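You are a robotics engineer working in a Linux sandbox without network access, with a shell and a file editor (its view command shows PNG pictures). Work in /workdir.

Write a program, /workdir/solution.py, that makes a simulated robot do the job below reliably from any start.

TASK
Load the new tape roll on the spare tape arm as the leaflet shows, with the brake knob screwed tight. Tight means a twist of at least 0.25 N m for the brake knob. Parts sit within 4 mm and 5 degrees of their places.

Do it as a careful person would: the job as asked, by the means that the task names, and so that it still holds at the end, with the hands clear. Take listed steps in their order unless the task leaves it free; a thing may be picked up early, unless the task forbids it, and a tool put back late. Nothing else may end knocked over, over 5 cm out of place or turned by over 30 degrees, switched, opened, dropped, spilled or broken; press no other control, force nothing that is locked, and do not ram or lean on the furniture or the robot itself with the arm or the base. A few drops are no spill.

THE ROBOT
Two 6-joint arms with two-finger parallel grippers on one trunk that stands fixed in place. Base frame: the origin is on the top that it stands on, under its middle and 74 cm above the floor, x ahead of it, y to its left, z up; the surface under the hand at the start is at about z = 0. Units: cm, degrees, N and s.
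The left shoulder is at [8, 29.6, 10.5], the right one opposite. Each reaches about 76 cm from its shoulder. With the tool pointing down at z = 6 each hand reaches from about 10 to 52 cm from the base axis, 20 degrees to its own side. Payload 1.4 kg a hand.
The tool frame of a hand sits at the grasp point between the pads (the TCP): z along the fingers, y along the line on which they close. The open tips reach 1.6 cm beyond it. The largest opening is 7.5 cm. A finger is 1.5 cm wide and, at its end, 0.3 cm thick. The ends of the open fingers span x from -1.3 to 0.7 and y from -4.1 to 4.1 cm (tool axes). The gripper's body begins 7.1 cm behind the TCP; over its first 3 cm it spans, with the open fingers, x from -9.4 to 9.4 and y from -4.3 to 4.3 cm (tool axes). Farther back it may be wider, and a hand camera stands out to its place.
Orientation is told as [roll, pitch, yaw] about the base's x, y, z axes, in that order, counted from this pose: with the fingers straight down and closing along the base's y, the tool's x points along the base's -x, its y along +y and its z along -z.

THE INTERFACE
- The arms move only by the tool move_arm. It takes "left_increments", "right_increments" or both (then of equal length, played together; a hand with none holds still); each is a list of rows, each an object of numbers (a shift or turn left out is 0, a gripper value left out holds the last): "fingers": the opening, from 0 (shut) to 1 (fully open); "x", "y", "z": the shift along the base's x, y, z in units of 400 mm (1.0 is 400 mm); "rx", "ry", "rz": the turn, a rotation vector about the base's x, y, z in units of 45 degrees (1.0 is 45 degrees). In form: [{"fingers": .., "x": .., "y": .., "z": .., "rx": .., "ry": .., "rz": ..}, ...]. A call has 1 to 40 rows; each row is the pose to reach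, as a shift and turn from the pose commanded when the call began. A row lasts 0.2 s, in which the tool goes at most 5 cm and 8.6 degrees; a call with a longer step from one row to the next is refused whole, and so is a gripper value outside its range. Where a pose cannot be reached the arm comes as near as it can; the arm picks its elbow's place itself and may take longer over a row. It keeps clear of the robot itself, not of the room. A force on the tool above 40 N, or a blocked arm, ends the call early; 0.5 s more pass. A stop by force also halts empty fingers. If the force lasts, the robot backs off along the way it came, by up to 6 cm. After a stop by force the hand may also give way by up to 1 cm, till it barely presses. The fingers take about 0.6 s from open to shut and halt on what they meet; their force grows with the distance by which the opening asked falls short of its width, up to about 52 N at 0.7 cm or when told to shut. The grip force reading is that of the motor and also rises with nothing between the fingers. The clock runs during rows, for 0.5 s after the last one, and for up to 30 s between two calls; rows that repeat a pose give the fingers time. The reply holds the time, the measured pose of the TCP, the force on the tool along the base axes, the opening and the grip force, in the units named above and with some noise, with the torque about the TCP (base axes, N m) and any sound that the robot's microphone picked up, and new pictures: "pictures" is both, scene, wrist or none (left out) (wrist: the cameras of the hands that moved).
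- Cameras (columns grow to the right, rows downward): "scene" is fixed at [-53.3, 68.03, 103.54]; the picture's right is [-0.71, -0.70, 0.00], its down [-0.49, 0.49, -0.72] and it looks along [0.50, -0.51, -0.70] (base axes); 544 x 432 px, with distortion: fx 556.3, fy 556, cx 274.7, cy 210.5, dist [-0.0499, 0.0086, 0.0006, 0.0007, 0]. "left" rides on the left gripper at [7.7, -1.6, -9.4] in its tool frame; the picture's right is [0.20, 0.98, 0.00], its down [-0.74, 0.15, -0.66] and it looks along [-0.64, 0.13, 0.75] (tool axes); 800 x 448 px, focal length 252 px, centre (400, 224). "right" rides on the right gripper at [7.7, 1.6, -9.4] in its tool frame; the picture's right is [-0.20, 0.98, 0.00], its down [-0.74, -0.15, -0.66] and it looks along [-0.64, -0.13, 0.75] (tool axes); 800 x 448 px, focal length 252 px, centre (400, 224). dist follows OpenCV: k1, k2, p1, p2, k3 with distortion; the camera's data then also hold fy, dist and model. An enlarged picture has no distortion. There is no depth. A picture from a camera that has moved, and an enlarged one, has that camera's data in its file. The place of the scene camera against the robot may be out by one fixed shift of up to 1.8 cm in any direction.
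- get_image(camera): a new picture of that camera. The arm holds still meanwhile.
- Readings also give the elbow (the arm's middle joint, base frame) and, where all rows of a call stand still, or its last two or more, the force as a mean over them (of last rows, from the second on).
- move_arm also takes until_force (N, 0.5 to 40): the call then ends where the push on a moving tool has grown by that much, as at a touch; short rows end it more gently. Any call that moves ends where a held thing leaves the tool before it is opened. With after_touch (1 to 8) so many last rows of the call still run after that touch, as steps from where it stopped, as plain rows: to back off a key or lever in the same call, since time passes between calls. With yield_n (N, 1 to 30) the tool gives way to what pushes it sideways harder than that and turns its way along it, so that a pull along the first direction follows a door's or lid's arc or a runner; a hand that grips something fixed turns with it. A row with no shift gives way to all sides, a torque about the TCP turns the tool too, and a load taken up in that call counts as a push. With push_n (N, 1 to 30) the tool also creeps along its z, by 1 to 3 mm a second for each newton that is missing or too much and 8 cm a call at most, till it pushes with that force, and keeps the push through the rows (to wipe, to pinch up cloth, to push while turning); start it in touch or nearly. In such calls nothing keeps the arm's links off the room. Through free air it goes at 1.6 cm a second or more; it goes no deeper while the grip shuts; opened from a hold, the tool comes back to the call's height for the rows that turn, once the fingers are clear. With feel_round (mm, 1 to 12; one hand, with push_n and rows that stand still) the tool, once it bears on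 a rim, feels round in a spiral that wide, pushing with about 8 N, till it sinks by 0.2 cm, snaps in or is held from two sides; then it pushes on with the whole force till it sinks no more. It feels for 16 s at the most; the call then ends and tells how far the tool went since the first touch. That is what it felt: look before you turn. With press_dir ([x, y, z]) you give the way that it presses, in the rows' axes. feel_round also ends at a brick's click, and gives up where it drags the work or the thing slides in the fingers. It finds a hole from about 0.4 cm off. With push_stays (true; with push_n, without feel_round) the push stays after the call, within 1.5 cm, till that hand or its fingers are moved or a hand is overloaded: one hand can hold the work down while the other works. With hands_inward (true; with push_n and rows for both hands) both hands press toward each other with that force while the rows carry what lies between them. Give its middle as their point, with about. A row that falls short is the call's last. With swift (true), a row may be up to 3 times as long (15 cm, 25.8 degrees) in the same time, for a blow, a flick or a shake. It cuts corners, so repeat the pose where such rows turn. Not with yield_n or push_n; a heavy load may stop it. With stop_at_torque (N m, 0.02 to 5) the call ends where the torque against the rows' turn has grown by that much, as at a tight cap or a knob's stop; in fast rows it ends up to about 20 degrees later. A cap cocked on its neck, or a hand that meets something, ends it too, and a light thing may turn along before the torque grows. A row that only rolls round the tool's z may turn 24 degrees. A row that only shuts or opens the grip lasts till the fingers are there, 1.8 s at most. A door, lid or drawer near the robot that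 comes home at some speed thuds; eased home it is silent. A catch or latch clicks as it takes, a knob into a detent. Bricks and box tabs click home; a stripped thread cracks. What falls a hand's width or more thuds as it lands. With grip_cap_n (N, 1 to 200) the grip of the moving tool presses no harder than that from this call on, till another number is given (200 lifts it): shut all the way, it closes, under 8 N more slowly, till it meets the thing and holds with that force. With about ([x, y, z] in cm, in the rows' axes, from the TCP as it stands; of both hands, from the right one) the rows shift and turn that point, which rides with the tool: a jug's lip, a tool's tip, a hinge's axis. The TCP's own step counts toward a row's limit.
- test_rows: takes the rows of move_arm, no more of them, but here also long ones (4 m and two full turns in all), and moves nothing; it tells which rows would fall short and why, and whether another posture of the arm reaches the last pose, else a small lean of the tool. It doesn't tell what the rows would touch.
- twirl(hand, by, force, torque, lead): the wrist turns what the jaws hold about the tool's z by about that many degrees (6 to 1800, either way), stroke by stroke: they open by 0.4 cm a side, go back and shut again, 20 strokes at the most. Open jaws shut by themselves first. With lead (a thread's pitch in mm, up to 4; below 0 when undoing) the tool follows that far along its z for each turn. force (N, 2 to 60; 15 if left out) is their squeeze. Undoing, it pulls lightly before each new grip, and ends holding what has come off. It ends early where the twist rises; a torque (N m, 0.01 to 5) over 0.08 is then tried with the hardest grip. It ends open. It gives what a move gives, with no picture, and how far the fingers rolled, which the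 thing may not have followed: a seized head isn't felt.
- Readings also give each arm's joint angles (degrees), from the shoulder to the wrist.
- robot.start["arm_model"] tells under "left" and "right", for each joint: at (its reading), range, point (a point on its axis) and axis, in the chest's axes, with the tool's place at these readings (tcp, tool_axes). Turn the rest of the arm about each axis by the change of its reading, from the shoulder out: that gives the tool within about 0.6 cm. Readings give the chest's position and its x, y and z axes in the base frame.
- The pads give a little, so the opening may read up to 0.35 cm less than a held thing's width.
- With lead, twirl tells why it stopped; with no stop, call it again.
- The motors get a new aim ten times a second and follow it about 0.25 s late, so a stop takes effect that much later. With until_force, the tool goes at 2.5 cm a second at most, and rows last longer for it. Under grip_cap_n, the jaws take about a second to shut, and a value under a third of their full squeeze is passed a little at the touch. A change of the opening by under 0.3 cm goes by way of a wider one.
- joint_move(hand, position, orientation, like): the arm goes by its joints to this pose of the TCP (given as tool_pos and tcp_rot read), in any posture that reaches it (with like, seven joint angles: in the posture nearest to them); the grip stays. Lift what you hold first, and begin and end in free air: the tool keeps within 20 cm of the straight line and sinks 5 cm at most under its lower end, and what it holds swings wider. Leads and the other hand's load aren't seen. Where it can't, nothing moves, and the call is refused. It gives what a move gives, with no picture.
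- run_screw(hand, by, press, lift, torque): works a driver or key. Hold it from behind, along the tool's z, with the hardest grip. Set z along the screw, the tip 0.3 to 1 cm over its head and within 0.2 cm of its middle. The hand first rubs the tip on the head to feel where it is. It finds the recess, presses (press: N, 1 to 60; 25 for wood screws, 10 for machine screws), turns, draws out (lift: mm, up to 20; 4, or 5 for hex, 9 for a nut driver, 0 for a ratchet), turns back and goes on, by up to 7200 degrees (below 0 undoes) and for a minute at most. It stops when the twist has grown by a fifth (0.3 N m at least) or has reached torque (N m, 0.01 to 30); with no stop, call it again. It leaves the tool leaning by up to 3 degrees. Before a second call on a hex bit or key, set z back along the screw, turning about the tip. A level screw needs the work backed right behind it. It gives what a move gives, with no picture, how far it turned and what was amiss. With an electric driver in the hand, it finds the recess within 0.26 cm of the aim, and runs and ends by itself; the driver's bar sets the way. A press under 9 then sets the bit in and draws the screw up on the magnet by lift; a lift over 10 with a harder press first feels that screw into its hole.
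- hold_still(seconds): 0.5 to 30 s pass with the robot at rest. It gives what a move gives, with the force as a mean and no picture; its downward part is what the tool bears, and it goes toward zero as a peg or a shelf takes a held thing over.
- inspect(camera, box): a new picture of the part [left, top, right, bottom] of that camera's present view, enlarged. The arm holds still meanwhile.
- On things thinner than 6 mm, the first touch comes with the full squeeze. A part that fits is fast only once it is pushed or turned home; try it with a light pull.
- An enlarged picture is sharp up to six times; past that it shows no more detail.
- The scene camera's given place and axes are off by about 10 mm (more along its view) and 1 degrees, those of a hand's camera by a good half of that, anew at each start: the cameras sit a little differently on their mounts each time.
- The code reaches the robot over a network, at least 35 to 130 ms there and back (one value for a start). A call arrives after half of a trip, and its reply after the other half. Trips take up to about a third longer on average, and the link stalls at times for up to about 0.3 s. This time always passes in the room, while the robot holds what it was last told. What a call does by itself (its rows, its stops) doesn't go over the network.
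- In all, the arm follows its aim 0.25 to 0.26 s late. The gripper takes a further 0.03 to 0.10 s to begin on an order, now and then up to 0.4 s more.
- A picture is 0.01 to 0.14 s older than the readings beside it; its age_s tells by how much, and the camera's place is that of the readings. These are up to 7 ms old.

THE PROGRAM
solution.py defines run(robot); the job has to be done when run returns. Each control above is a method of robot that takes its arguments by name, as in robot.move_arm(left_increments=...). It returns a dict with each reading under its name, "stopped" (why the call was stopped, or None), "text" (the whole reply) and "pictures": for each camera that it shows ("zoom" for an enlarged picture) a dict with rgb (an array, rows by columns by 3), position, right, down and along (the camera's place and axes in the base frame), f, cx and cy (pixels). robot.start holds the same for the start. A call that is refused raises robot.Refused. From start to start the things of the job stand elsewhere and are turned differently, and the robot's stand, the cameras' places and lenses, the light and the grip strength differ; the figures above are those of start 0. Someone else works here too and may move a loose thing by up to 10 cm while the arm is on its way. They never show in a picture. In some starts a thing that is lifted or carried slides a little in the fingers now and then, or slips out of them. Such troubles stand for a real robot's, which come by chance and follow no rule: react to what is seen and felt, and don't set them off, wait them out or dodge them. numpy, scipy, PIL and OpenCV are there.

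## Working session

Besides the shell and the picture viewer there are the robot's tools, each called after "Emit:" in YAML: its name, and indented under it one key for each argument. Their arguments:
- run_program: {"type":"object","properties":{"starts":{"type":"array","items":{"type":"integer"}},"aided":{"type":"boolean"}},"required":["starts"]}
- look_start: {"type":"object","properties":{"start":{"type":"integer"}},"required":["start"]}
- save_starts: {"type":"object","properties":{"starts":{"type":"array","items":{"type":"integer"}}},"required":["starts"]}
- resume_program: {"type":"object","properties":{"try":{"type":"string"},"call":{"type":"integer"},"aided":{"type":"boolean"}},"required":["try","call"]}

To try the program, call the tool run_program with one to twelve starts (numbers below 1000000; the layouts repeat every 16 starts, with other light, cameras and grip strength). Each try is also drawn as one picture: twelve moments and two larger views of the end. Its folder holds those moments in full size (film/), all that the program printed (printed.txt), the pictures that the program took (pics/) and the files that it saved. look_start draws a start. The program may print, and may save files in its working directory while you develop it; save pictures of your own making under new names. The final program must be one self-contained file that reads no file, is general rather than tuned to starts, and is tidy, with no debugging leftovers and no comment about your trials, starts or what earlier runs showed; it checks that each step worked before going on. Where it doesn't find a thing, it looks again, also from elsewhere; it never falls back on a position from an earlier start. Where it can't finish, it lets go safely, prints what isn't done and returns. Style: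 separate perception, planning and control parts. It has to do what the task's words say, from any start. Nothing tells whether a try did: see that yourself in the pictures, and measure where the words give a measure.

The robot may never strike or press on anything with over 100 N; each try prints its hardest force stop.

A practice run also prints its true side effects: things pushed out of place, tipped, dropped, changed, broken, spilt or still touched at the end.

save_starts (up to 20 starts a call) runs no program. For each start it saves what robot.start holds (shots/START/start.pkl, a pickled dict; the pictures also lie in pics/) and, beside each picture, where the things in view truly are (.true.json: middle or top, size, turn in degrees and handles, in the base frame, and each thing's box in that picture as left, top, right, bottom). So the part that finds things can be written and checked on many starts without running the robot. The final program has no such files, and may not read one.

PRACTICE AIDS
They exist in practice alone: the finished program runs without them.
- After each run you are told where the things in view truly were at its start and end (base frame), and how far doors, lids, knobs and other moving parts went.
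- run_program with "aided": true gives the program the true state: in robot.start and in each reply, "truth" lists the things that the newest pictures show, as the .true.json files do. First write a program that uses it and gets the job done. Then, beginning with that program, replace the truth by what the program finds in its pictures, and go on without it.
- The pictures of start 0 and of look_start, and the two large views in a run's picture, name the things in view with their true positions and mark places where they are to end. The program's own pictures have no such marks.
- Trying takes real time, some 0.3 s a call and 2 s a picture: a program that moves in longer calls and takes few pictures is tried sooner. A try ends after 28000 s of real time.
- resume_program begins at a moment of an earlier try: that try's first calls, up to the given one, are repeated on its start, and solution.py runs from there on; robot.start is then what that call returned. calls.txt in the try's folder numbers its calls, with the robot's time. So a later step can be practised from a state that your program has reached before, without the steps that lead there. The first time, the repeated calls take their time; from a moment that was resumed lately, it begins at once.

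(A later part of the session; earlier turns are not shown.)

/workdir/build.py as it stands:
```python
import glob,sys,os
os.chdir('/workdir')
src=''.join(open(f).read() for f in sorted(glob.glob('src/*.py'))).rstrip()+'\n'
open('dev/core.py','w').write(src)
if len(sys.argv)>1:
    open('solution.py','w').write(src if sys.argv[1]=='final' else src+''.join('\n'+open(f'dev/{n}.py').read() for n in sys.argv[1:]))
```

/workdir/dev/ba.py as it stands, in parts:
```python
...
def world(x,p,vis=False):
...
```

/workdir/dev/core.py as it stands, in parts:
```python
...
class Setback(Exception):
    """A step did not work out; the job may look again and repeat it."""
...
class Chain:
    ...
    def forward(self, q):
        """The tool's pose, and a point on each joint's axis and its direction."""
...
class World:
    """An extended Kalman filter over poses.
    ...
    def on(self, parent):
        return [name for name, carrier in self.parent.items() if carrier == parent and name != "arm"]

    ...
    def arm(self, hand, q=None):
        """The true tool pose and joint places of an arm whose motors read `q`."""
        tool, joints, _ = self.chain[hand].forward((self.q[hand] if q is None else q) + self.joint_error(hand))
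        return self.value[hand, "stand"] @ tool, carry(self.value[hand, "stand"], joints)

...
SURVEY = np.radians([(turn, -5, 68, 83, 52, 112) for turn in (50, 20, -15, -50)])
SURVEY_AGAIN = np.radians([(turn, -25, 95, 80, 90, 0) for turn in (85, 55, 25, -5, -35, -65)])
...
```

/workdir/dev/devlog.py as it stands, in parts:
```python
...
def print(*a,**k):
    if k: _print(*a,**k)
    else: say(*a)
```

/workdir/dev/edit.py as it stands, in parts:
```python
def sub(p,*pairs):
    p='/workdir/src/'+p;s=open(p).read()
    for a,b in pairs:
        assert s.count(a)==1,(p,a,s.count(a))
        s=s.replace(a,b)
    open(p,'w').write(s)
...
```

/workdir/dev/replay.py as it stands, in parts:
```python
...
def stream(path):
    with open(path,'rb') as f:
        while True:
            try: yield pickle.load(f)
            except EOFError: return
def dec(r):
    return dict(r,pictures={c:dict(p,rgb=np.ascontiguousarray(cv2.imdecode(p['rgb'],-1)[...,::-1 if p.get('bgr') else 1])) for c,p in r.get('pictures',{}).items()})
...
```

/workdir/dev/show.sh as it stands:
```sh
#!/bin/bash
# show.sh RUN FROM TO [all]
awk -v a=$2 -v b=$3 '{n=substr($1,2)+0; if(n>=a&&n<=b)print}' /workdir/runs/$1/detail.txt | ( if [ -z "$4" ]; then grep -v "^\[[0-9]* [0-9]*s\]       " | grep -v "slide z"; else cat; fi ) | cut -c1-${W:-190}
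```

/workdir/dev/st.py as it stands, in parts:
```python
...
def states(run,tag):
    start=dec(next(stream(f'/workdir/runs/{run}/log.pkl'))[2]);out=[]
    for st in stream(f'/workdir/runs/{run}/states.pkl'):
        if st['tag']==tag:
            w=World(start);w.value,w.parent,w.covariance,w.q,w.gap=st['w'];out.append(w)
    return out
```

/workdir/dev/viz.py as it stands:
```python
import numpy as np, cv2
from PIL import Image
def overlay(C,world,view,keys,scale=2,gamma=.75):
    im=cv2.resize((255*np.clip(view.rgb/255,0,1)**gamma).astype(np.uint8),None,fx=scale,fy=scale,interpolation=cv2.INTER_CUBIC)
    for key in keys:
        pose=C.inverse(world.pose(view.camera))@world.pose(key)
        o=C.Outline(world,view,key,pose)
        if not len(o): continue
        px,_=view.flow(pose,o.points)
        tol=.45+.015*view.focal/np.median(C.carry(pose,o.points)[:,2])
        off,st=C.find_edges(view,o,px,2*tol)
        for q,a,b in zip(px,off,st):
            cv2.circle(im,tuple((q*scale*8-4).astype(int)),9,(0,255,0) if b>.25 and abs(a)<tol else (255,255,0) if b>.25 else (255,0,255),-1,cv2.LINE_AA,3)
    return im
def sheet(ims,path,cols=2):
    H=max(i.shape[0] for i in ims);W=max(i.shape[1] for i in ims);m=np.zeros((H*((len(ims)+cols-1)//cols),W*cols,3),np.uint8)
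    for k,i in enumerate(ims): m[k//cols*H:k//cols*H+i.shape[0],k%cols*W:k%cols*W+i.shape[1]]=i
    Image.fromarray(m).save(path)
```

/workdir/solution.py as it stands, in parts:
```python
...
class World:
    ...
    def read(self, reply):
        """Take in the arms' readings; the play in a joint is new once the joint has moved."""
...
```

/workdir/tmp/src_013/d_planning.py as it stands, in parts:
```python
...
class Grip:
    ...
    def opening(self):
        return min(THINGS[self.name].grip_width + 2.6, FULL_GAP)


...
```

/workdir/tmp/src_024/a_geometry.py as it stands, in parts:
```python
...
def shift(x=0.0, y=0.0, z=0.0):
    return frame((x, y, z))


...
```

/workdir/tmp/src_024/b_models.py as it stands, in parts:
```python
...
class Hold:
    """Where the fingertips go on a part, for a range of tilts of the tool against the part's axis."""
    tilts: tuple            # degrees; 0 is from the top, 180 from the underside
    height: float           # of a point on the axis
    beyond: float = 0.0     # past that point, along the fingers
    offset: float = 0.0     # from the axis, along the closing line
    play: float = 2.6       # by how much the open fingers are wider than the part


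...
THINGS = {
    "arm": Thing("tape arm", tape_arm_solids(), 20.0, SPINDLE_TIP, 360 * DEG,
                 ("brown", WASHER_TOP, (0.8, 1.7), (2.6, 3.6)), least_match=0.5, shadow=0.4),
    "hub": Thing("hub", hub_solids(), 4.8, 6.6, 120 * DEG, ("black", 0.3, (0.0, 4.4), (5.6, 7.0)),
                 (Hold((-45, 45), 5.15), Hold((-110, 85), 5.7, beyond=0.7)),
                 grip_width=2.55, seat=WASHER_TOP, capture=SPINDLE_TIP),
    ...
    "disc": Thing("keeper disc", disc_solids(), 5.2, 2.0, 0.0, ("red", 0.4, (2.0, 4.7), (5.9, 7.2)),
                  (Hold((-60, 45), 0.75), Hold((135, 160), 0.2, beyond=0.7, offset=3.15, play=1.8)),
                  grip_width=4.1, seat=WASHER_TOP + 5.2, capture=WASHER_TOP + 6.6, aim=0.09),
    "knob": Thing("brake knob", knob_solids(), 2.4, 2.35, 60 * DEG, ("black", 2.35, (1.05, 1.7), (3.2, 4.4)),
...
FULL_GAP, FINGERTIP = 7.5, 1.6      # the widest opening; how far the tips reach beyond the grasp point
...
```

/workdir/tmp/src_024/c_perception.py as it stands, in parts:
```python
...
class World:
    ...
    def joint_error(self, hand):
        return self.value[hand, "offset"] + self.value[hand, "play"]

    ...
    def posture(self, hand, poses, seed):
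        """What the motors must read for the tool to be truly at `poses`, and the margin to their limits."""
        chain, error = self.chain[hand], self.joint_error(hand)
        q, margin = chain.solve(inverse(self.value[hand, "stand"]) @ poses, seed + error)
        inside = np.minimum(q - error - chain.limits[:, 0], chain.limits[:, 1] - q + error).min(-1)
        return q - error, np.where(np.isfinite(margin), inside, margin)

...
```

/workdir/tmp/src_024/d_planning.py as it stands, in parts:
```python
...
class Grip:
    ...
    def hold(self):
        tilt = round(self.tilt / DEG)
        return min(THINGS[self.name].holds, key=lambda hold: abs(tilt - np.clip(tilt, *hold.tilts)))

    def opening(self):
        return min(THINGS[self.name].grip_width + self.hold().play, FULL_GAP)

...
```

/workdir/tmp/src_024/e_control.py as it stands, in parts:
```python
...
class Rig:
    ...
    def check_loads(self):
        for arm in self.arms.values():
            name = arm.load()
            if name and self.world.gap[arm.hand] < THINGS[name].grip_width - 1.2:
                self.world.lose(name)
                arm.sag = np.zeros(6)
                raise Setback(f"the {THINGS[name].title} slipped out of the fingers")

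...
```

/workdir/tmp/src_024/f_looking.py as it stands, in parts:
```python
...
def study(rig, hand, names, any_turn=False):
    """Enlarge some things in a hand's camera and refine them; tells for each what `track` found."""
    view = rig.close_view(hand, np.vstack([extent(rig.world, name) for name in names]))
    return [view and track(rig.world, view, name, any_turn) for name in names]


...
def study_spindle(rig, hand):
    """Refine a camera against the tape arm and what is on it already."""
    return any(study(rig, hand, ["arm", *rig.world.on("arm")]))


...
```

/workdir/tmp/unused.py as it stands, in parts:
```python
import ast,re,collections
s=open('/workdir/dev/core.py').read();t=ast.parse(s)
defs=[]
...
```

```bash
cd /workdir && cat > tmp/stops.py <<'E'
import sys,glob;sys.path.insert(0,'dev')
from replay import stream
for d in ['022_start38','024_start11','024_start2','024_start21','023_start7']:
    L=list(stream(f'runs/{d}/log.pkl'))
    for i,(n,k,r) in enumerate(L):
        if r.get('stopped') and 'torque' not in r['stopped']:
            print(d,i,[x for x in k],repr(r['stopped']),r['left_finger_gap'],r['right_finger_gap'])
E
python tmp/stops.py; grep -h "\*\*" runs/024_start{11,2,21}/detail.txt | cut -c1-200
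```

```text
022_start38 34 ['left_increments'] 'stopped in row 6 (left hand): the held thing left the tool; the commanded pose is now the measured one' 0.01 7.52
024_start11 418 ['left_increments'] 'stopped in row 6 (left hand): the held thing left the tool; the commanded pose is now the measured one' 0.0 7.47
024_start11 1018 ['right_increments'] 'stopped in row 5 (right hand): the held thing left the tool; the commanded pose is now the measured one' 7.51 0.0
024_start11 1075 ['left_increments'] 'stopped in row 14 (left hand): the held thing left the tool; the commanded pose is now the measured one' 0.02 7.46
024_start11 1128 ['left_increments'] 'stopped in row 3 (right hand): the held thing left the tool; the commanded pose is now the measured one' 7.52 0.02
024_start11 1494 ['right_increments'] 'stopped in row 4 (right hand): the held thing left the tool; the commanded pose is now the measured one' 7.48 0.0
024_start11 1551 ['right_increments'] 'stopped in row 7 (right hand): the held thing left the tool; the commanded pose is now the measured one' 7.48 0.0
024_start11 1604 ['right_increments'] 'stopped in row 6 (right hand): the held thing left the tool; the commanded pose is now the measured one' 7.48 0.02
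024_start2 279 ['right_increments'] 'stopped in row 6 (right hand): the held thing left the tool; the commanded pose is now the measured one' 7.5 0.0
024_start2 345 ['left_increments'] 'stopped in row 6 (left hand): the held thing left the tool; the commanded pose is now the measured one' 0.02 7.45
024_start2 467 ['right_increments'] 'stopped in row 6 (right hand): the held thing left the tool; the commanded pose is now the measured one' 7.47 0.03
024_start21 304 ['left_increments'] 'stopped in row 6 (left hand): the held thing left the tool; the commanded pose is now the measured one' 0.0 7.46
024_start21 421 ['left_increments'] 'stopped in row 5 (left hand): the held thing left the tool; the commanded pose is now the measured one' 0.01 7.47
024_start21 722 ['left_increments'] 'stopped in row 6 (left hand): the held thing left the tool; the commanded pose is now the measured one' 0.02 7.49
024_start21 836 ['left_increments'] 'stopped in row 24 (left hand): the held thing left the tool; the commanded pose is now the measured one' 0.0 7.49
024_start21 891 ['left_increments'] 'stopped in row 15 (left hand): the held thing left the tool; the commanded pose is now the measured one' 0.0 7.49
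024_start21 944 ['left_increments'] 'stopped in row 1 (left hand): the held thing left the tool; the commanded pose is now the measured one' 0.02 7.49
024_start21 999 ['right_increments'] 'stopped in row 3 (right hand): the held thing left the tool; the commanded pose is now the measured one' 7.5 0.0
023_start7 220 ['right_increments'] 'stopped in row 10 (right hand): the held thing left the tool; the commanded pose is now the measured one' 7.49 0.02
023_start7 330 ['right_increments'] 'stopped in row 4 (right hand): the held thing left the tool; the commanded pose is now the measured one' 7.49 0.01
023_start7 382 ['right_increments'] 'stopped in row 4 (right hand): the held thing left the tool; the commanded pose is now the measured one' 7.49 0.03
[185 349s] ** UPSET disc r 4.3 -> ([27.7, -20.4, 9.3], 0)
[249 467s] ** AFTER disc@None [  5.9  -19.43   1.  ] lean 0.0 | truth [26.9, -39.4, 1.0] 0
[272 516s] ** UPSET disc r 8.1 -> ([24.2, 0.3, 1.3], 172)
[418 831s] ** Setback: the keeper disc slipped out of the fingers.
[570 1147s] ** Setback: the fingers missed the keeper disc.
[723 1466s] ** Setback: the fingers missed the keeper disc.
[1018 2000s] ** Setback: the keeper disc slipped out of the fingers.
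[1075 2116s] ** Setback: the keeper disc slipped out of the fingers.
[1127 2217s] ** Setback: the keeper disc slipped out of the fingers.
[1128 2218s] ** While clearing the hands: the left arm stopped: stopped in row 3 (right hand): the held thing left the tool; the commanded pose is now the measured one.
[1180 2324s] ** Setback: the fingers missed the keeper disc.
[1429 2819s] ** Setback: the place on the table is no longer free.
[1494 2948s] ** Setback: the keeper disc slipped out of the fingers.
[1551 3060s] ** Setback: the keeper disc slipped out of the fingers.
[1604 3163s] ** Setback: the keeper disc slipped out of the fingers.
[1610 3178s] ** GAVE UP Not done: the keeper disc is not in its place; the brake knob is not in its place; the brake knob is not tight.
[135 256s] ** UPSET disc r 4.9 -> ([31.4, 19.1, 9.3], 0)
[204 372s] ** AFTER disc@None [ 3.18 21.14  1.  ] lean 0.0 | truth [29.1, 36.1, 1.0] 0
[227 420s] ** UPSET disc r 9.2 -> ([18.4, -8.3, 1.0], 180)
[279 507s] ** Setback: the keeper disc slipped out of the fingers.
[345 629s] ** Setback: the keeper disc slipped out of the fingers.
[467 854s] ** Setback: the keeper disc slipped out of the fingers.
[935 1681s] ** Setback: the place on the table is no longer free.
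[1000 1794s] ** Setback: the fingers missed the keeper disc.
[1306 2360s] ** AFTER disc@None [  1.61 -57.69   1.01] lean 0.0 | truth [27.6, -42.5, 1.0] 0
[1329 2417s] ** UPSET disc r 10.0 -> ([41.9, -9.2, 1.0], 0)
[1371 2476s] ** AFTER disc@None [ 15.92 -24.26   1.01] lean 0.0 | truth [41.9, -9.2, 1.0] 0
[1394 2534s] ** UPSET disc r 9.8 -> ([23.7, 5.3, 5.3], 73)
[1464 2662s] ** AFTER disc@None [ -8.98 -18.05   1.02] lean 0.0 | truth [17.1, -2.7, 1.0] 0
[26 60s] ** Setback: the hub is not where it was.
[257 462s] ** UPSET disc r 9.5 -> ([37.8, 13.7, 1.0], 180)
[304 553s] ** Setback: the keeper disc slipped out of the fingers.
[421 803s] ** Setback: the keeper disc slipped out of the fingers.
[595 1156s] ** Setback: the fingers missed the keeper disc.
[662 1283s] ** Setback: the place on the table is no longer free.
[722 1398s] ** Setback: the keeper disc slipped out of the fingers.
[780 1493s] ** Setback: the fingers missed the keeper disc.
[836 1606s] ** Setback: the keeper disc slipped out of the fingers.
[891 1710s] ** Setback: the keeper disc slipped out of the fingers.
[944 1807s] ** Setback: the keeper disc slipped out of the fingers.
[999 1916s] ** Setback: the keeper disc slipped out of the fingers.
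[1005 1928s] ** GAVE UP Not done: the keeper disc is not in its place; the brake knob is not in its place; the brake knob is not tight.
```

```bash
cd /workdir && cat > tmp/s.py <<'E'
import sys;sys.path.insert(0,'/workdir/dev')
from edit import *
sub('f_looking.py',('''    """Refine a camera against the tape arm and what is on it already."""
    return any(study(rig, hand, ["arm", *rig.world.on("arm")]))
''','''    """Refine a camera against the parts on the spindle and the tape arm; the widest part shows best, so it leads."""
    parts = sorted(rig.world.on("arm"), key=lambda name: -THINGS[name].radius)
    return any(study(rig, hand, [*parts, "arm"]))
'''))
sub('e_control.py',('''                arm.sag = np.zeros(6)
                raise Setback(f"the {THINGS[name].title} slipped''','''                arm.aim, arm.sag = self.world.q[arm.hand].copy(), np.zeros(6)
                raise Setback(f"the {THINGS[name].title} slipped'''))
sub('b_models.py',('''                  (Hold((-60, 45), 0.75), Hold((135, 160), 0.2, beyond=0.7, offset=3.15, play=1.8)),
''','''                  (Hold((-60, 45), 0.75),),
'''),('''    play: float = 2.6       # by how much the open fingers are wider than the part
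''',''))
sub('d_planning.py',("grip_width + self.hold().play, FULL_GAP)","grip_width + 2.6, FULL_GAP)"))
E
python tmp/s.py && python build.py devlog && python tmp/unused.py; awk 'length>120' dev/core.py
```

```text
unused ['run']
undefined []
edges {'eye'}
```

```bash
cd /workdir && python build.py final && cp -r src tmp/src_025 && cp solution.py tmp/solution_025.py && python -c "import ast;ast.parse(open('solution.py').read())" && wc solution.py
```

```text
  2290  13214 109164 solution.py
```

Emit:
run_program:
  starts: [100,101,102,103,104,105,106,107,108,109,110,111]

```text
start 100: the program ran to its end; ended at 791 s after 359 calls; force stops 0; side effects: none; picture: runs/025_start100/film.png
truly, at the start (base frame, cm): ribbed roll hub middle [33.3, 15.6, 3.3], turned 15.0 degrees; new sealer tape roll middle [34.4, 36.2, 2.4], turned 37.0 degrees; keeper disc middle [18.8, -18.5, 1.0], turned -4.0 degrees; brake knob middle [27.7, -6.9, 1.2], turned -25.0 degrees; leaflet middle [62.5, 18.9, 13.3], turned -93.0 degrees
truly, at the end (base frame, cm): ribbed roll hub middle [31.0, 0.0, 6.4], turned -7.0 degrees; new sealer tape roll middle [31.2, -0.1, 5.9], turned -9.0 degrees; keeper disc middle [31.0, 0.0, 9.3], turned 21.0 degrees; brake knob middle [31.0, 0.0, 11.4], turned -55.0 degrees; leaflet middle [62.5, 18.9, 13.3], turned -93.0 degrees
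Done: all four parts are in their places, and the brake knob took 0.58 N m.

start 101: the program ran to its end; ended at 806 s after 344 calls; force stops 0; side effects: none; picture: runs/025_start101/film.png
truly, at the start (base frame, cm): ribbed roll hub middle [21.6, -19.3, 3.3], turned 85.0 degrees; new sealer tape roll middle [29.6, 10.5, 2.4], turned 51.0 degrees; keeper disc middle [34.4, -33.6, 1.0], turned -75.0 degrees; brake knob middle [31.4, -20.1, 1.2], turned -60.0 degrees; leaflet middle [58.5, 18.9, 13.3], turned -91.0 degrees
truly, at the end (base frame, cm): new sealer tape roll middle [31.0, -10.1, 5.9], turned 47.0 degrees; keeper disc middle [31.0, -10.0, 9.3], turned -30.0 degrees; brake knob middle [31.0, -10.0, 11.4], turned -32.0 degrees; leaflet middle [58.5, 18.9, 13.3], turned -91.0 degrees
Done: all four parts are in their places, and the brake knob took 0.50 N m.

start 102: the program ran to its end; ended at 715 s after 324 calls; force stops 0; side effects: none; picture: runs/025_start102/film.png
truly, at the start (base frame, cm): ribbed roll hub middle [13.2, -11.1, 3.3], turned 151.0 degrees; new sealer tape roll middle [21.8, 14.0, 2.4], turned 0.0 degrees; keeper disc middle [27.8, -23.3, 1.0], turned 22.0 degrees; brake knob middle [41.0, -13.9, 1.2], turned 61.0 degrees; leaflet middle [53.4, 33.3, 13.3], turned -107.0 degrees
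truly, at the end (base frame, cm): ribbed roll hub middle [31.0, 0.0, 6.4], turned -179.0 degrees; new sealer tape roll middle [31.1, 0.2, 5.9], turned -34.0 degrees; keeper disc middle [31.0, 0.1, 9.3], turned 101.0 degrees; brake knob middle [31.0, 0.0, 11.4], turned 68.0 degrees; leaflet middle [53.4, 33.3, 13.3], turned -107.0 degrees
Done: all four parts are in their places, and the brake knob took 0.57 N m.

start 103: the program ran to its end; ended at 793 s after 348 calls; force stops 0; side effects: none; picture: runs/025_start103/film.png
truly, at the start (base frame, cm): ribbed roll hub middle [31.5, -39.6, 3.3], turned -93.0 degrees; new sealer tape roll middle [26.7, -2.0, 2.4], turned 42.0 degrees; keeper disc middle [31.9, -53.7, 1.0], turned 72.0 degrees; brake knob middle [19.0, -18.4, 1.2], turned -152.0 degrees; leaflet middle [55.4, 7.2, 13.3], turned -97.0 degrees
truly, at the end (base frame, cm): ribbed roll hub middle [31.1, -20.0, 6.4], turned -54.0 degrees; new sealer tape roll middle [31.1, -20.1, 5.9], turned 34.0 degrees; keeper disc middle [31.0, -19.9, 9.3], turned 135.0 degrees; brake knob middle [31.0, -20.0, 11.4], turned -175.0 degrees; leaflet middle [55.4, 7.2, 13.3], turned -97.0 degrees
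Done: all four parts are in their places, and the brake knob took 0.65 N m.

start 104: the program ran to its end; ended at 744 s after 327 calls; force stops 0; side effects: none; picture: runs/025_start104/film.png
truly, at the start (base frame, cm): ribbed roll hub middle [29.5, 8.0, 3.3], turned -41.0 degrees; new sealer tape roll middle [25.1, 28.2, 2.4], turned -76.0 degrees; keeper disc middle [24.0, -26.5, 1.0], turned 49.0 degrees; brake knob middle [40.3, -22.2, 1.2], turned 47.0 degrees; leaflet middle [56.5, 9.0, 13.3], turned -89.0 degrees
truly, at the end (base frame, cm): ribbed roll hub middle [26.0, -5.0, 6.4], turned -62.0 degrees; new sealer tape roll middle [26.1, -5.0, 5.9], turned -117.0 degrees; keeper disc middle [26.0, -5.0, 9.3], turned 15.0 degrees; brake knob middle [26.0, -5.0, 11.4], turned 64.0 degrees; leaflet middle [56.5, 9.0, 13.3], turned -89.0 degrees
Done: all four parts are in their places, and the brake knob took 0.73 N m.

start 105: the program ran to its end; ended at 967 s after 460 calls; force stops 0; side effects: none; picture: runs/025_start105/film.png
truly, at the start (base frame, cm): ribbed roll hub middle [19.5, -21.8, 3.3], turned 108.0 degrees; new sealer tape roll middle [34.9, 39.5, 2.4], turned -119.0 degrees; keeper disc middle [37.2, -45.1, 1.0], turned -164.0 degrees; brake knob middle [16.7, 6.3, 1.2], turned -134.0 degrees; leaflet middle [59.7, 30.1, 13.3], turned -91.0 degrees
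truly, at the end (base frame, cm): new sealer tape roll middle [31.1, -0.1, 5.9], turned 137.0 degrees; keeper disc middle [31.0, 0.0, 9.3], turned -21.0 degrees; brake knob middle [31.0, 0.0, 11.4], turned 170.0 degrees; leaflet middle [59.7, 30.1, 13.3], turned -91.0 degrees
Setback: the keeper disc does not go onto the spindle.
Done: all four parts are in their places, and the brake knob took 0.64 N m.

start 106: the program ran to its end; ended at 760 s after 330 calls; force stops 0; side effects: none; picture: runs/025_start106/film.png
truly, at the start (base frame, cm): ribbed roll hub middle [18.4, -1.4, 3.3], turned -177.0 degrees; new sealer tape roll middle [31.1, 36.3, 2.4], turned -115.0 degrees; keeper disc middle [18.7, -19.4, 1.0], turned -51.0 degrees; brake knob middle [44.0, -2.7, 1.2], turned 40.0 degrees; leaflet middle [57.7, 37.0, 13.3], turned -97.0 degrees
truly, at the end (base frame, cm): new sealer tape roll middle [31.2, 10.0, 5.9], turned -173.0 degrees; keeper disc middle [31.1, 9.9, 9.3], turned 34.0 degrees; brake knob middle [31.0, 10.0, 11.4], turned 49.0 degrees; leaflet middle [57.7, 37.0, 13.3], turned -97.0 degrees
Setback: something has been moved.
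Done: all four parts are in their places, and the brake knob took 0.62 N m.

start 107: the program ran to its end; ended at 448 s after 206 calls; force stops 0; side effects: none; picture: runs/025_start107/film.png
truly, at the start (base frame, cm): ribbed roll hub middle [18.2, -36.4, 3.3], turned -109.0 degrees; new sealer tape roll middle [25.1, 16.8, 2.4], turned -83.0 degrees; keeper disc middle [23.9, -60.0, 1.0], turned -99.0 degrees; brake knob middle [23.2, -4.9, 1.2], turned 34.0 degrees; leaflet middle [49.0, 9.8, 13.3], turned -85.0 degrees
truly, at the end (base frame, cm): ribbed roll hub middle [21.0, -20.0, 6.4], turned -52.0 degrees; new sealer tape roll middle [20.3, -18.4, 8.1], turned -83.0 degrees; keeper disc middle [23.9, -60.0, 1.0], turned -99.0 degrees; brake knob middle [23.2, -4.9, 1.2], turned 34.0 degrees; leaflet middle [49.0, 9.8, 13.3], turned -85.0 degrees
Setback: the right arm stopped: out of reach.
While clearing the hands: the left arm cannot reach there.
While clearing the hands: the left arm cannot reach there.
While clearing the hands: the left arm cannot reach there.
Setback: no hand can take the tape roll where it lies.
While clearing the hands: the left arm stopped: out of reach.
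Setback: no hand can take the tape roll where it lies.
Setback: no hand can take the tape roll where it lies.
Setback: no hand can take the tape roll where it lies.
Setback: no hand can take the tape roll where it lies.
Setback: no hand can take the tape roll where it lies.
Setback: no hand can take the tape roll where it lies.
Not done: the tape roll is not in its place; the keeper disc is not in its place; the brake knob is not in its place; the brake knob is not tight.

start 108: the program ran to its end; ended at 814 s after 350 calls; force stops 0; side effects: none; picture: runs/025_start108/film.png
truly, at the start (base frame, cm): ribbed roll hub middle [22.8, -4.9, 3.3], turned -91.0 degrees; new sealer tape roll middle [22.2, 46.6, 2.4], turned -138.0 degrees; keeper disc middle [17.9, 10.4, 1.0], turned -48.0 degrees; brake knob middle [24.1, 26.9, 1.2], turned 166.0 degrees; leaflet middle [55.6, 53.9, 13.3], turned -108.0 degrees
truly, at the end (base frame, cm): new sealer tape roll middle [30.9, 19.9, 5.9], turned 134.0 degrees; keeper disc middle [31.0, 19.9, 9.3], turned 17.0 degrees; brake knob middle [31.0, 20.0, 11.4], turned 164.0 degrees; leaflet middle [55.6, 53.9, 13.3], turned -108.0 degrees
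Done: all four parts are in their places, and the brake knob took 0.53 N m.

start 109: the program ran to its end; ended at 777 s after 336 calls; force stops 0; side effects: none; picture: runs/025_start109/film.png
truly, at the start (base frame, cm): ribbed roll hub middle [23.9, -21.1, 3.3], turned -169.0 degrees; new sealer tape roll middle [19.4, 13.7, 2.4], turned -65.0 degrees; keeper disc middle [29.1, -38.6, 1.0], turned -143.0 degrees; brake knob middle [15.6, -7.9, 1.2], turned -167.0 degrees; leaflet middle [58.8, 16.7, 13.3], turned -104.0 degrees
truly, at the end (base frame, cm): ribbed roll hub middle [31.0, -10.0, 6.4], turned -146.0 degrees; new sealer tape roll middle [31.1, -9.9, 5.9], turned -68.0 degrees; keeper disc middle [31.0, -10.0, 9.3], turned -35.0 degrees; brake knob middle [31.0, -10.0, 11.4], turned 175.0 degrees; leaflet middle [58.8, 16.7, 13.3], turned -104.0 degrees
Setback: something has been moved.
Done: all four parts are in their places, and the brake knob took 0.58 N m.

start 110: the program ran to its end; ended at 790 s after 367 calls; force stops 0; side effects: none; picture: runs/025_start110/film.png
truly, at the start (base frame, cm): ribbed roll hub middle [30.2, -34.8, 3.3], turned -122.0 degrees; new sealer tape roll middle [32.6, 7.3, 2.4], turned -169.0 degrees; keeper disc middle [36.8, -57.1, 1.0], turned -105.0 degrees; brake knob middle [21.0, -12.1, 1.2], turned -172.0 degrees; leaflet middle [59.6, 12.5, 13.3], turned -80.0 degrees
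truly, at the end (base frame, cm): new sealer tape roll middle [31.0, -15.0, 5.9], turned -175.0 degrees; keeper disc middle [31.0, -15.0, 9.3], turned -31.0 degrees; brake knob middle [31.0, -15.0, 11.4], turned 127.0 degrees; leaflet middle [59.6, 12.5, 13.3], turned -80.0 degrees
Done: all four parts are in their places, and the brake knob took 0.52 N m.

start 111: the program ran to its end; ended at 766 s after 343 calls; force stops 0; side effects: none; picture: runs/025_start111/film.png
truly, at the start (base frame, cm): ribbed roll hub middle [20.9, 9.8, 3.3], turned -111.0 degrees; new sealer tape roll middle [31.9, 26.7, 2.4], turned -3.0 degrees; keeper disc middle [28.3, -33.5, 1.0], turned 99.0 degrees; brake knob middle [19.7, -5.7, 1.2], turned -133.0 degrees; leaflet middle [59.8, 30.6, 13.3], turned -85.0 degrees
truly, at the end (base frame, cm): new sealer tape roll middle [31.1, 0.0, 5.9], turned -28.0 degrees; keeper disc middle [31.0, 0.0, 9.3], turned -158.0 degrees; brake knob middle [31.0, 0.0, 11.4], turned -152.0 degrees; leaflet middle [59.8, 30.6, 13.3], turned -85.0 degrees
Done: all four parts are in their places, and the brake knob took 0.53 N m.
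```

View /workdir/runs/025_start107/film.png

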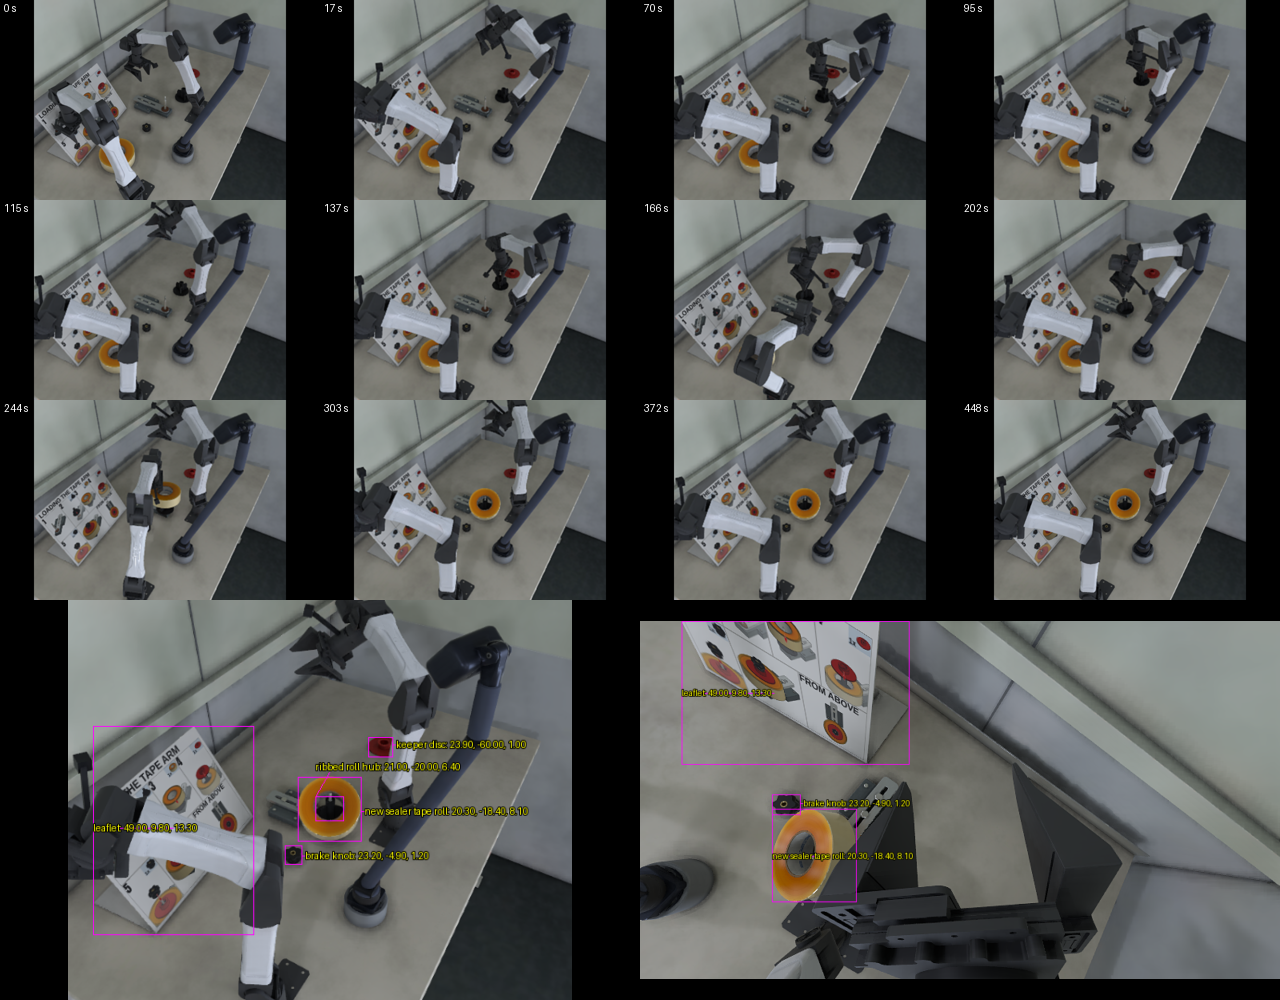

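```bash
cd /workdir; ls runs/025_start107 | head; sed -n 60,125p runs/025_start107/calls.txt | cut -c1-260
```

```text
calls.txt
film
film.png
pics
printed.txt
solution.py
60 133.3 s move_arm
61 135.0 s move_arm
62 136.8 s move_arm
63 139.5 s move_arm
64 139.5 s inspect
65 145.3 s move_arm
66 147.9 s move_arm
67 157.2 s move_arm
68 158.2 s move_arm
69 158.2 s get_image
70 158.8 s inspect
71 159.2 s inspect
72 160.8 s move_arm
73 163.4 s move_arm
74 163.4 s inspect
75 163.8 s inspect
76 164.0 s inspect
77 164.4 s inspect
78 165.9 s move_arm
79 167.3 s move_arm
80 168.6 s move_arm
81 170.0 s move_arm
82 171.4 s move_arm
83 172.7 s move_arm
84 174.1 s move_arm
85 175.5 s move_arm
86 176.8 s move_arm
87 178.2 s move_arm
88 179.6 s move_arm
89 180.9 s move_arm
90 182.3 s move_arm
91 183.6 s move_arm
92 185.0 s move_arm
93 186.2 s move_arm
94 187.9 s move_arm
95 190.1 s move_arm
96 190.2 s inspect
97 191.8 s inspect
98 202.3 s move_arm
99 203.2 s move_arm
100 207.8 s move_arm
101 216.8 s move_arm
102 219.4 s move_arm
103 219.4 s get_image
104 220.2 s inspect
105 221.7 s move_arm
106 224.8 s move_arm
107 227.4 s move_arm
108 227.5 s inspect
109 229.1 s move_arm
110 231.0 s move_arm
111 232.8 s move_arm
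112 235.0 s move_arm
113 237.5 s move_arm
114 237.6 s inspect
115 243.8 s move_arm
116 246.4 s move_arm
117 251.0 s move_arm
118 252.2 s move_arm
119 253.8 s move_arm
120 255.0 s move_arm
121 256.6 s move_arm
122 257.8 s move_arm
123 259.4 s move_arm
124 260.6 s move_arm
125 262.2 s move_arm
```

```bash
cd /workdir && python build.py devlog
```

```text
(no output)
```

Emit:
run_program:
  starts: [107,105]
  aided: true

```text
start 107: the program ran to its end; ended at 1003 s after 471 calls; force stops 0; side effects: none; picture: runs/026_start107/film.png
truly, at the start (base frame, cm): ribbed roll hub middle [18.2, -36.4, 3.3], turned -109.0 degrees; new sealer tape roll middle [25.1, 16.8, 2.4], turned -83.0 degrees; keeper disc middle [23.9, -60.0, 1.0], turned -99.0 degrees; brake knob middle [23.2, -4.9, 1.2], turned 34.0 degrees; leaflet middle [49.0, 9.8, 13.3], turned -85.0 degrees
truly, at the end (base frame, cm): ribbed roll hub middle [21.0, -20.0, 6.4], turned -137.0 degrees; new sealer tape roll middle [21.0, -20.1, 5.9], turned -81.0 degrees; keeper disc middle [21.0, -20.0, 9.3], turned -64.0 degrees; brake knob middle [21.0, -20.0, 11.4], turned 3.0 degrees; leaflet middle [49.0, 9.8, 13.3], turned -85.0 degrees
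[168] Setback: the keeper disc slipped out of the fingers.
[471] Done: all four parts are in their places, and the brake knob took 0.65 N m.

start 105: the program ran to its end; ended at 789 s after 353 calls; force stops 0; side effects: none; picture: runs/026_start105/film.png
truly, at the start (base frame, cm): ribbed roll hub middle [19.5, -21.8, 3.3], turned 108.0 degrees; new sealer tape roll middle [34.9, 39.5, 2.4], turned -119.0 degrees; keeper disc middle [37.2, -45.1, 1.0], turned -164.0 degrees; brake knob middle [16.7, 6.3, 1.2], turned -134.0 degrees; leaflet middle [59.7, 30.1, 13.3], turned -91.0 degrees
truly, at the end (base frame, cm): new sealer tape roll middle [31.2, 0.0, 5.9], turned 140.0 degrees; keeper disc middle [31.1, 0.1, 9.3], turned -102.0 degrees; brake knob middle [31.0, 0.0, 11.4], turned 177.0 degrees; leaflet middle [59.7, 30.1, 13.3], turned -91.0 degrees
[353] Done: all four parts are in their places, and the brake knob took 0.74 N m.
```

```bash
cd /workdir && cat > solution.py <<'E'
import pickle
def run(robot):
    print(robot.start['text'])
    pickle.dump(robot.start,open('st.pkl','wb'))
    robot.get_image(camera='scene')
E
W=220 dev/show.sh 026_start107 60 200 | head -90
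```

```text
[63 140s] > study_load  right
[64 140s] < study_load  hub@right [  1.08 -19.84   9.21] lean 1.7 | truth [22.6, -39.6, 9.2] 1
[64 140s] < take  hub@right [  1.08 -19.84   9.21] lean 1.7 | truth [22.6, -39.6, 9.2] 1
[64 140s] > mount  <hub right t25 s1 a-12>
[68 154s] > study_load  right left
[70 154s] < study_load  hub@right [-0.11  0.11 16.86] lean 0.7 | truth [20.8, -19.8, 16.7] 1
[70 154s] > line_up  <hub right t25 s1 a-12> 12.799999999999999
[74 160s] > study_load  right left
[76 160s] < study_load  hub@right [ 0.11  0.15 16.02] lean 0.2 | truth [21.1, -19.8, 16.0] 1
[80 164s] > study_load  right left
[82 164s] < study_load  hub@right [-0.17  0.11 16.08] lean 0.1 | truth [20.8, -19.8, 16.0] 0
[86 170s] > study_load  right left
[88 170s] < study_load  hub@right [-0.02  0.06 16.12] lean 0.2 | truth [21.0, -19.9, 16.1] 1
[88 170s] < line_up  hub@right [-0.02  0.06 16.12] lean 0.2 | truth [21.0, -19.9, 16.1] 1
[88 170s] > lower  <hub right t25 s1 a-12> [ 18.39 -20.2    3.1 ] l0 0.9
[102 190s] < lower  hub@right [0.06 0.02 7.15] lean 0.4 | truth [21.0, -20.0, 6.4] 0
[102 190s] > let_go  <hub right t25 s1 a-12> arm
[105 195s] < let_go  hub@arm [0.03 0.01 7.17] lean 0.4 | truth [21.0, -20.1, 6.4] 0
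[105 195s] > measure_seat  hub 
[107 195s] < measure_seat  hub@arm [-0.   -0.04  6.53] lean 0.3 | truth [21.0, -20.1, 6.4] 0
[107 195s] < mount  hub@arm [ 0.   -0.06  6.44] lean 0.3 | truth [21.0, -20.1, 6.4] 0
[107 195s] < fit  hub@arm [ 0.   -0.06  6.44] lean 0.3 | truth [21.0, -20.1, 6.4] 0
[109 208s] > fit  roll
[109 208s] > take  <roll left t30 s1 a-50>
[109 208s] > reach_for  <roll left t30 s1 a-50>
[118 228s] < reach_for  roll@None [ 4.89 36.89  2.42] lean 0.2 | truth [25.1, 16.8, 2.4] 0
[122 236s] > study_load  left
[123 236s] < study_load  roll@left [ 1.79 40.85  8.8 ] lean 3.7 | truth [21.9, 20.7, 8.6] 4
[123 236s] < take  roll@left [ 1.79 40.85  8.8 ] lean 3.7 | truth [21.9, 20.7, 8.6] 4
[123 236s] > mount  <roll left t30 s1 a-44>
[127 250s] > study_load  left right
[129 250s] < study_load  roll@left [-0.44  0.93 13.45] lean 5.5 | truth [20.3, -19.1, 13.6] 5
[129 250s] > line_up  <roll left t30 s1 a-44> 8.5
[133 255s] > study_load  left right
[135 255s] < study_load  roll@left [-0.2   0.16 10.67] lean 0.9 | truth [20.7, -19.9, 10.7] 1
[135 255s] < line_up  roll@left [-0.2   0.16 10.67] lean 0.9 | truth [20.7, -19.9, 10.7] 1
[135 255s] > lower  <roll left t30 s1 a-44> [ 18.37 -20.17   3.49] l0 0.9
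[137 260s] > study_load  left
[138 260s] < study_load  roll@left [-0.06  0.13 10.41] lean 0.9 | truth [20.7, -19.9, 10.4] 1
[140 267s] > study_load  left
[141 267s] < study_load  roll@left [ 0.03 -0.01 10.57] lean 1.6 | truth [20.8, -20.1, 10.5] 2
[150 284s] < lower  roll@left [ 0.11 -0.09  6.03] lean 1.1 | truth [21.0, -20.1, 5.9] 1
[150 284s] > let_go  <roll left t30 s1 a-44> arm
[153 291s] < let_go  roll@arm [0.13 0.03 5.91] lean 0.8 | truth [21.0, -20.1, 5.9] 0
[153 291s] > measure_seat  roll 
[155 291s] < measure_seat  roll@arm [ 0.12 -0.09  5.87] lean 0.2 | truth [21.0, -20.1, 5.9] 0
[155 291s] < mount  roll@arm [ 0.07 -0.07  5.9 ] lean 0.2 | truth [21.0, -20.1, 5.9] 0
[155 291s] < fit  roll@arm [ 0.07 -0.07  5.9 ] lean 0.2 | truth [21.0, -20.1, 5.9] 0
[157 301s] > fit  disc
[157 301s] > take  <disc right t20 s1 a-60>
[157 301s] > reach_for  <disc right t20 s1 a-60>
[166 317s] < reach_for  disc@None [  1.98 -40.18   1.01] lean 0.1 | truth [23.9, -60.0, 1.0] 0
[168 321s] ! ['stopped in row 6 (right hand): the held thing left the tool; the commanded pose is now the measured one']
[168 321s] X take the keeper disc slipped out of the fingers
[168 321s] X fit the keeper disc slipped out of the fingers
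[168 321s] ** Setback: the keeper disc slipped out of the fingers.
[168 321s] > recover 
[174 332s] < recover  
[174 332s] > search  disc
```

Emit:
resume_program:
  try: "025_start107"
  call: 117

```text
start 107: the program ran to its end; ended at 250 s after 1 calls; force stops 0; side effects: ta roll is still touched; picture: runs/027_start107/film.png
truly, at the start (base frame, cm): ribbed roll hub middle [18.2, -36.4, 3.3], turned -109.0 degrees; new sealer tape roll middle [25.1, 16.8, 2.4], turned -83.0 degrees; keeper disc middle [23.9, -60.0, 1.0], turned -99.0 degrees; brake knob middle [23.2, -4.9, 1.2], turned 34.0 degrees; leaflet middle [49.0, 9.8, 13.3], turned -85.0 degrees
truly, at the end (base frame, cm): ribbed roll hub middle [21.0, -20.0, 6.4], turned -38.0 degrees; new sealer tape roll middle [20.2, -18.9, 13.3], turned -80.0 degrees; keeper disc middle [23.9, -60.0, 1.0], turned -99.0 degrees; brake knob middle [23.2, -4.9, 1.2], turned 34.0 degrees; leaflet middle [49.0, 9.8, 13.3], turned -85.0 degrees
time_s: 250.4
left_tool_pos: [25.7, -15.03, 14.72]
left_tcp_rot: [0.1, -23.4, -58.9]
left_wrist_force: [1.3, -4.5, -5.5]
left_wrist_torque: [0.28, -0.3, 0.0]
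left_finger_gap: 4.52
left_grip_force: 54.6
left_joint angles: [66.8, 43.1, 0.0, 40.3, 73.4, 93.3, 7.3]
left_elbow: [13.87, 11.57, 29.94]
right_tool_pos: [18.3, -20.64, 41.18]
right_tcp_rot: [62.1, 2.1, -70.4]
right_wrist_force: [0.9, 0.7, 0.3]
right_wrist_torque: [0.01, 0.02, -0.09]
right_finger_gap: 7.49
right_grip_force: 0.1
right_joint angles: [39.5, -44.6, 0.0, 82.0, 81.8, 106.5, 101.3]
right_elbow: [-7.12, -40.56, 29.43]
right hand out of reach, approached as far as the arm can: row 11 (row 11: joint 4 at its end (1 is at the shoulder); short by 2.6 cm and 7.0 degrees)
right joints allow a turn about the tool's z of: [0.0, 0.0]
chest position: [0.01, -0.0, 10.5]
chest axes: [[1.0, 0.0, 0.0], [0.0, 1.0, 0.0], [0.0, 0.0, 1.0]]
```

```bash
cd /workdir && python build.py devlog && cat dev/st.py && cat > tmp/t1.py <<'E'
import sys,pickle;sys.path.insert(0,'dev')
import numpy as np
np.set_printoptions(precision=2,suppress=True,linewidth=200)
import core as C
from replay import *
L=list(stream('runs/026_start107/log.pkl'))
start=dec(L[0][2])
w=C.World(start);ch=w.chain['right']
print(np.degrees(ch.limits).T)
def info(q):
    T,p,a=ch.forward(q)
    J=np.concatenate([np.cross(a,T[:3,3]-p),15*a],-1)
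    print(np.degrees(q),'sv',np.linalg.svd(J)[1][-2:],'tcp',T[:3,3]);print(p.T)
info(np.radians([39.5,-44.6,82,81.8,106.5,101.3]))
for q in (C.WATCH,C.RAISED,*C.SURVEY[:1],*C.SURVEY_AGAIN[:1]): info(q)
print(ch.axes)
E
python tmp/t1.py
```

```text
import sys,time;sys.path.insert(0,'/workdir/dev')
from replay import *
from core import *
np.set_printoptions(precision=2,suppress=True,linewidth=200)
def states(run,tag):
    start=dec(next(stream(f'/workdir/runs/{run}/log.pkl'))[2]);out=[]
    for st in stream(f'/workdir/runs/{run}/states.pkl'):
        if st['tag']==tag:
            w=World(start);w.value,w.parent,w.covariance,w.q,w.gap=st['w'];out.append(w)
    return out
[[-148.  -88.    2.  -88.    2. -118.]
 [ 173.  118.  175.   88.  178.  118.]]
[ 39.5 -44.6  82.   81.8 106.5 101.3] sv [6.08 0.02] tcp [ 18.3  -20.63  41.17]
[[  6.01   7.55  -6.75   1.05   7.53   8.96]
 [-30.   -28.73 -40.52 -34.09 -28.75 -28.87]
 [  6.41  10.5   29.3   52.4   52.24  47.14]]
[-30.  -5.  68.  83.  52. 112.] sv [8.37 4.21] tcp [ 38.92 -33.47  39.28]
[[  6.01   7.74   5.75  22.29  28.72  28.31]
 [-30.   -31.   -29.85 -39.4  -43.11 -40.37]
 [  6.41  10.5   36.8   53.27  49.34  44.83]]
[-10. -25.  85.  80.  90.   0.] sv [7.06 5.46] tcp [ 26.83 -33.66  30.64]
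[[  6.01   7.98  -3.01  14.93  22.6   21.85]
 [-30.   -30.35 -28.41 -31.57 -32.93 -32.79]
 [  6.41  10.5   34.43  51.87  48.74  43.5 ]]
[ 50.  -5.  68.  83.  52. 112.] sv [8.37 4.21] tcp [15.14  1.81 39.28]
[[  6.01   7.29   5.81  18.09  22.87  20.09]
 [-30.   -28.47 -30.23 -15.6   -9.92  -9.84]
 [  6.41  10.5   36.8   53.27  49.34  44.83]]
[ 85. -25.  95.  80.  90.   0.] sv [8.14 6.13] tcp [  7.75 -10.06  25.43]
[[  6.01   6.18   5.21   7.04   7.66   7.52]
 [-30.   -28.01 -39.13 -18.24 -11.14 -12.79]
 [  6.41  10.5   34.43  48.44  44.01  38.98]]
[[ 0.    0.    1.  ]
 [-0.01  1.    0.  ]
 [-0.01  1.    0.  ]
 [-0.01  1.    0.  ]
 [-1.   -0.01  0.02]
 [-0.02  0.01 -1.  ]]
```

```bash
cd /workdir && cat > tmp/t1.py <<'E'
import sys,pickle;sys.path.insert(0,'dev')
from st import *
w=states('026_start107','fit')[-1]
q=np.radians([66.8,43.1,40.3,73.4,93.3,7.3])
T=w.arm('left',q)[0];print(T[:3,3],np.degrees(w.joint_error('left')))
for dz in (0,1,2,3,3.5,4,5):
    p,m=w.posture('left',(shift(z=dz)@T)[None],q);print(dz,np.degrees(p),np.degrees(m))
E
python tmp/t1.py; W=220 dev/show.sh 026_start107 123 155 all | grep slide
```

```text
[ 22.71 -15.75  14.81] [ 1.11  0.46  0.22 -2.15  0.41  1.08]
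0 [[66.8 43.1 40.3 73.4 93.3  7.3]] [14.6]
1 [[66.78 45.11 34.26 77.43 93.29  7.29]] [10.57]
2 [[66.77 48.58 25.26 82.95 93.29  7.27]] [5.05]
3 [[66.75 55.07 19.78 92.37 93.28  7.25]] [-inf]
3.5 [[ 66.74  61.67  19.78 464.53  93.27   7.23]] [-inf]
4 [[ 66.76 125.47  42.69 549.3   93.31   7.16]] [-inf]
5 [[ 66.76  41.81 167.01 585.51  93.36   7.18]] [-inf]
[130 253s]     slide z 11.66 lag [-0.18  0.22 -0.33] [ 1.37  0.87 -0.18] F [4.3, -11.8, -2.4] M [0.37, -0.16, -0.09] gap 4.5
[136 258s]     slide z 11.60 lag [-0.12  0.17  0.66] [-0.34 -0.48 -0.19] F [-3.7, 7.6, -10.0] M [0.28, -0.34, -0.04] gap 4.46
[137 260s]     slide z 11.37 lag [-0.07  0.11  1.13] [-0.43 -0.55 -0.07] F [0.3, -2.9, -4.5] M [0.37, -0.25, -0.01] gap 4.46
[140 267s]     slide z 11.50 lag [ 0.02 -0.01  1.27] [-1.17 -0.87 -0.09] F [-0.1, 0.3, -6.0] M [0.32, -0.31, 0.05] gap 4.46
[143 275s]     slide z 11.02 lag [-0.03 -0.11  0.79] [-0.56 -0.83  0.07] F [0.4, -2.6, -5.9] M [0.34, -0.28, -0.06] gap 4.46
[144 276s]     slide z 10.36 lag [-0.02 -0.06  0.82] [-0.36 -0.75  0.12] F [2.1, -5.3, -4.3] M [0.43, -0.18, -0.03] gap 4.46
[145 278s]     slide z 9.40 lag [ 0.01 -0.01  0.56] [-0.18 -0.67  0.18] F [-0.1, -4.9, -4.5] M [0.4, -0.24, -0.01] gap 4.46
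[146 279s]     slide z 8.87 lag [ 0.04 -0.03  0.73] [-0.2  -0.67  0.19] F [0.5, -3.9, -4.1] M [0.44, -0.25, -0.01] gap 4.46
[147 280s]     slide z 8.24 lag [ 0.06 -0.03  0.8 ] [-0.27 -0.61  0.15] F [2.2, -4.0, -4.6] M [0.39, -0.24, 0.05] gap 4.46
[148 282s]     slide z 7.57 lag [ 0.07 -0.    0.84] [-0.35 -0.55  0.22] F [0.2, -3.6, -5.4] M [0.38, -0.27, 0.03] gap 4.46
[149 283s]     slide z 7.07 lag [ 0.09 -0.01  1.04] [-0.43 -0.62  0.22] F [1.3, -5.5, -2.6] M [0.41, -0.07, 0.0] gap 4.46
[150 284s]     slide z 6.94 lag [ 0.09 -0.09  1.6 ] [-0.88 -0.19  0.09] F [2.4, -5.4, 0.2] M [0.4, 0.05, -0.04] gap 4.46
```

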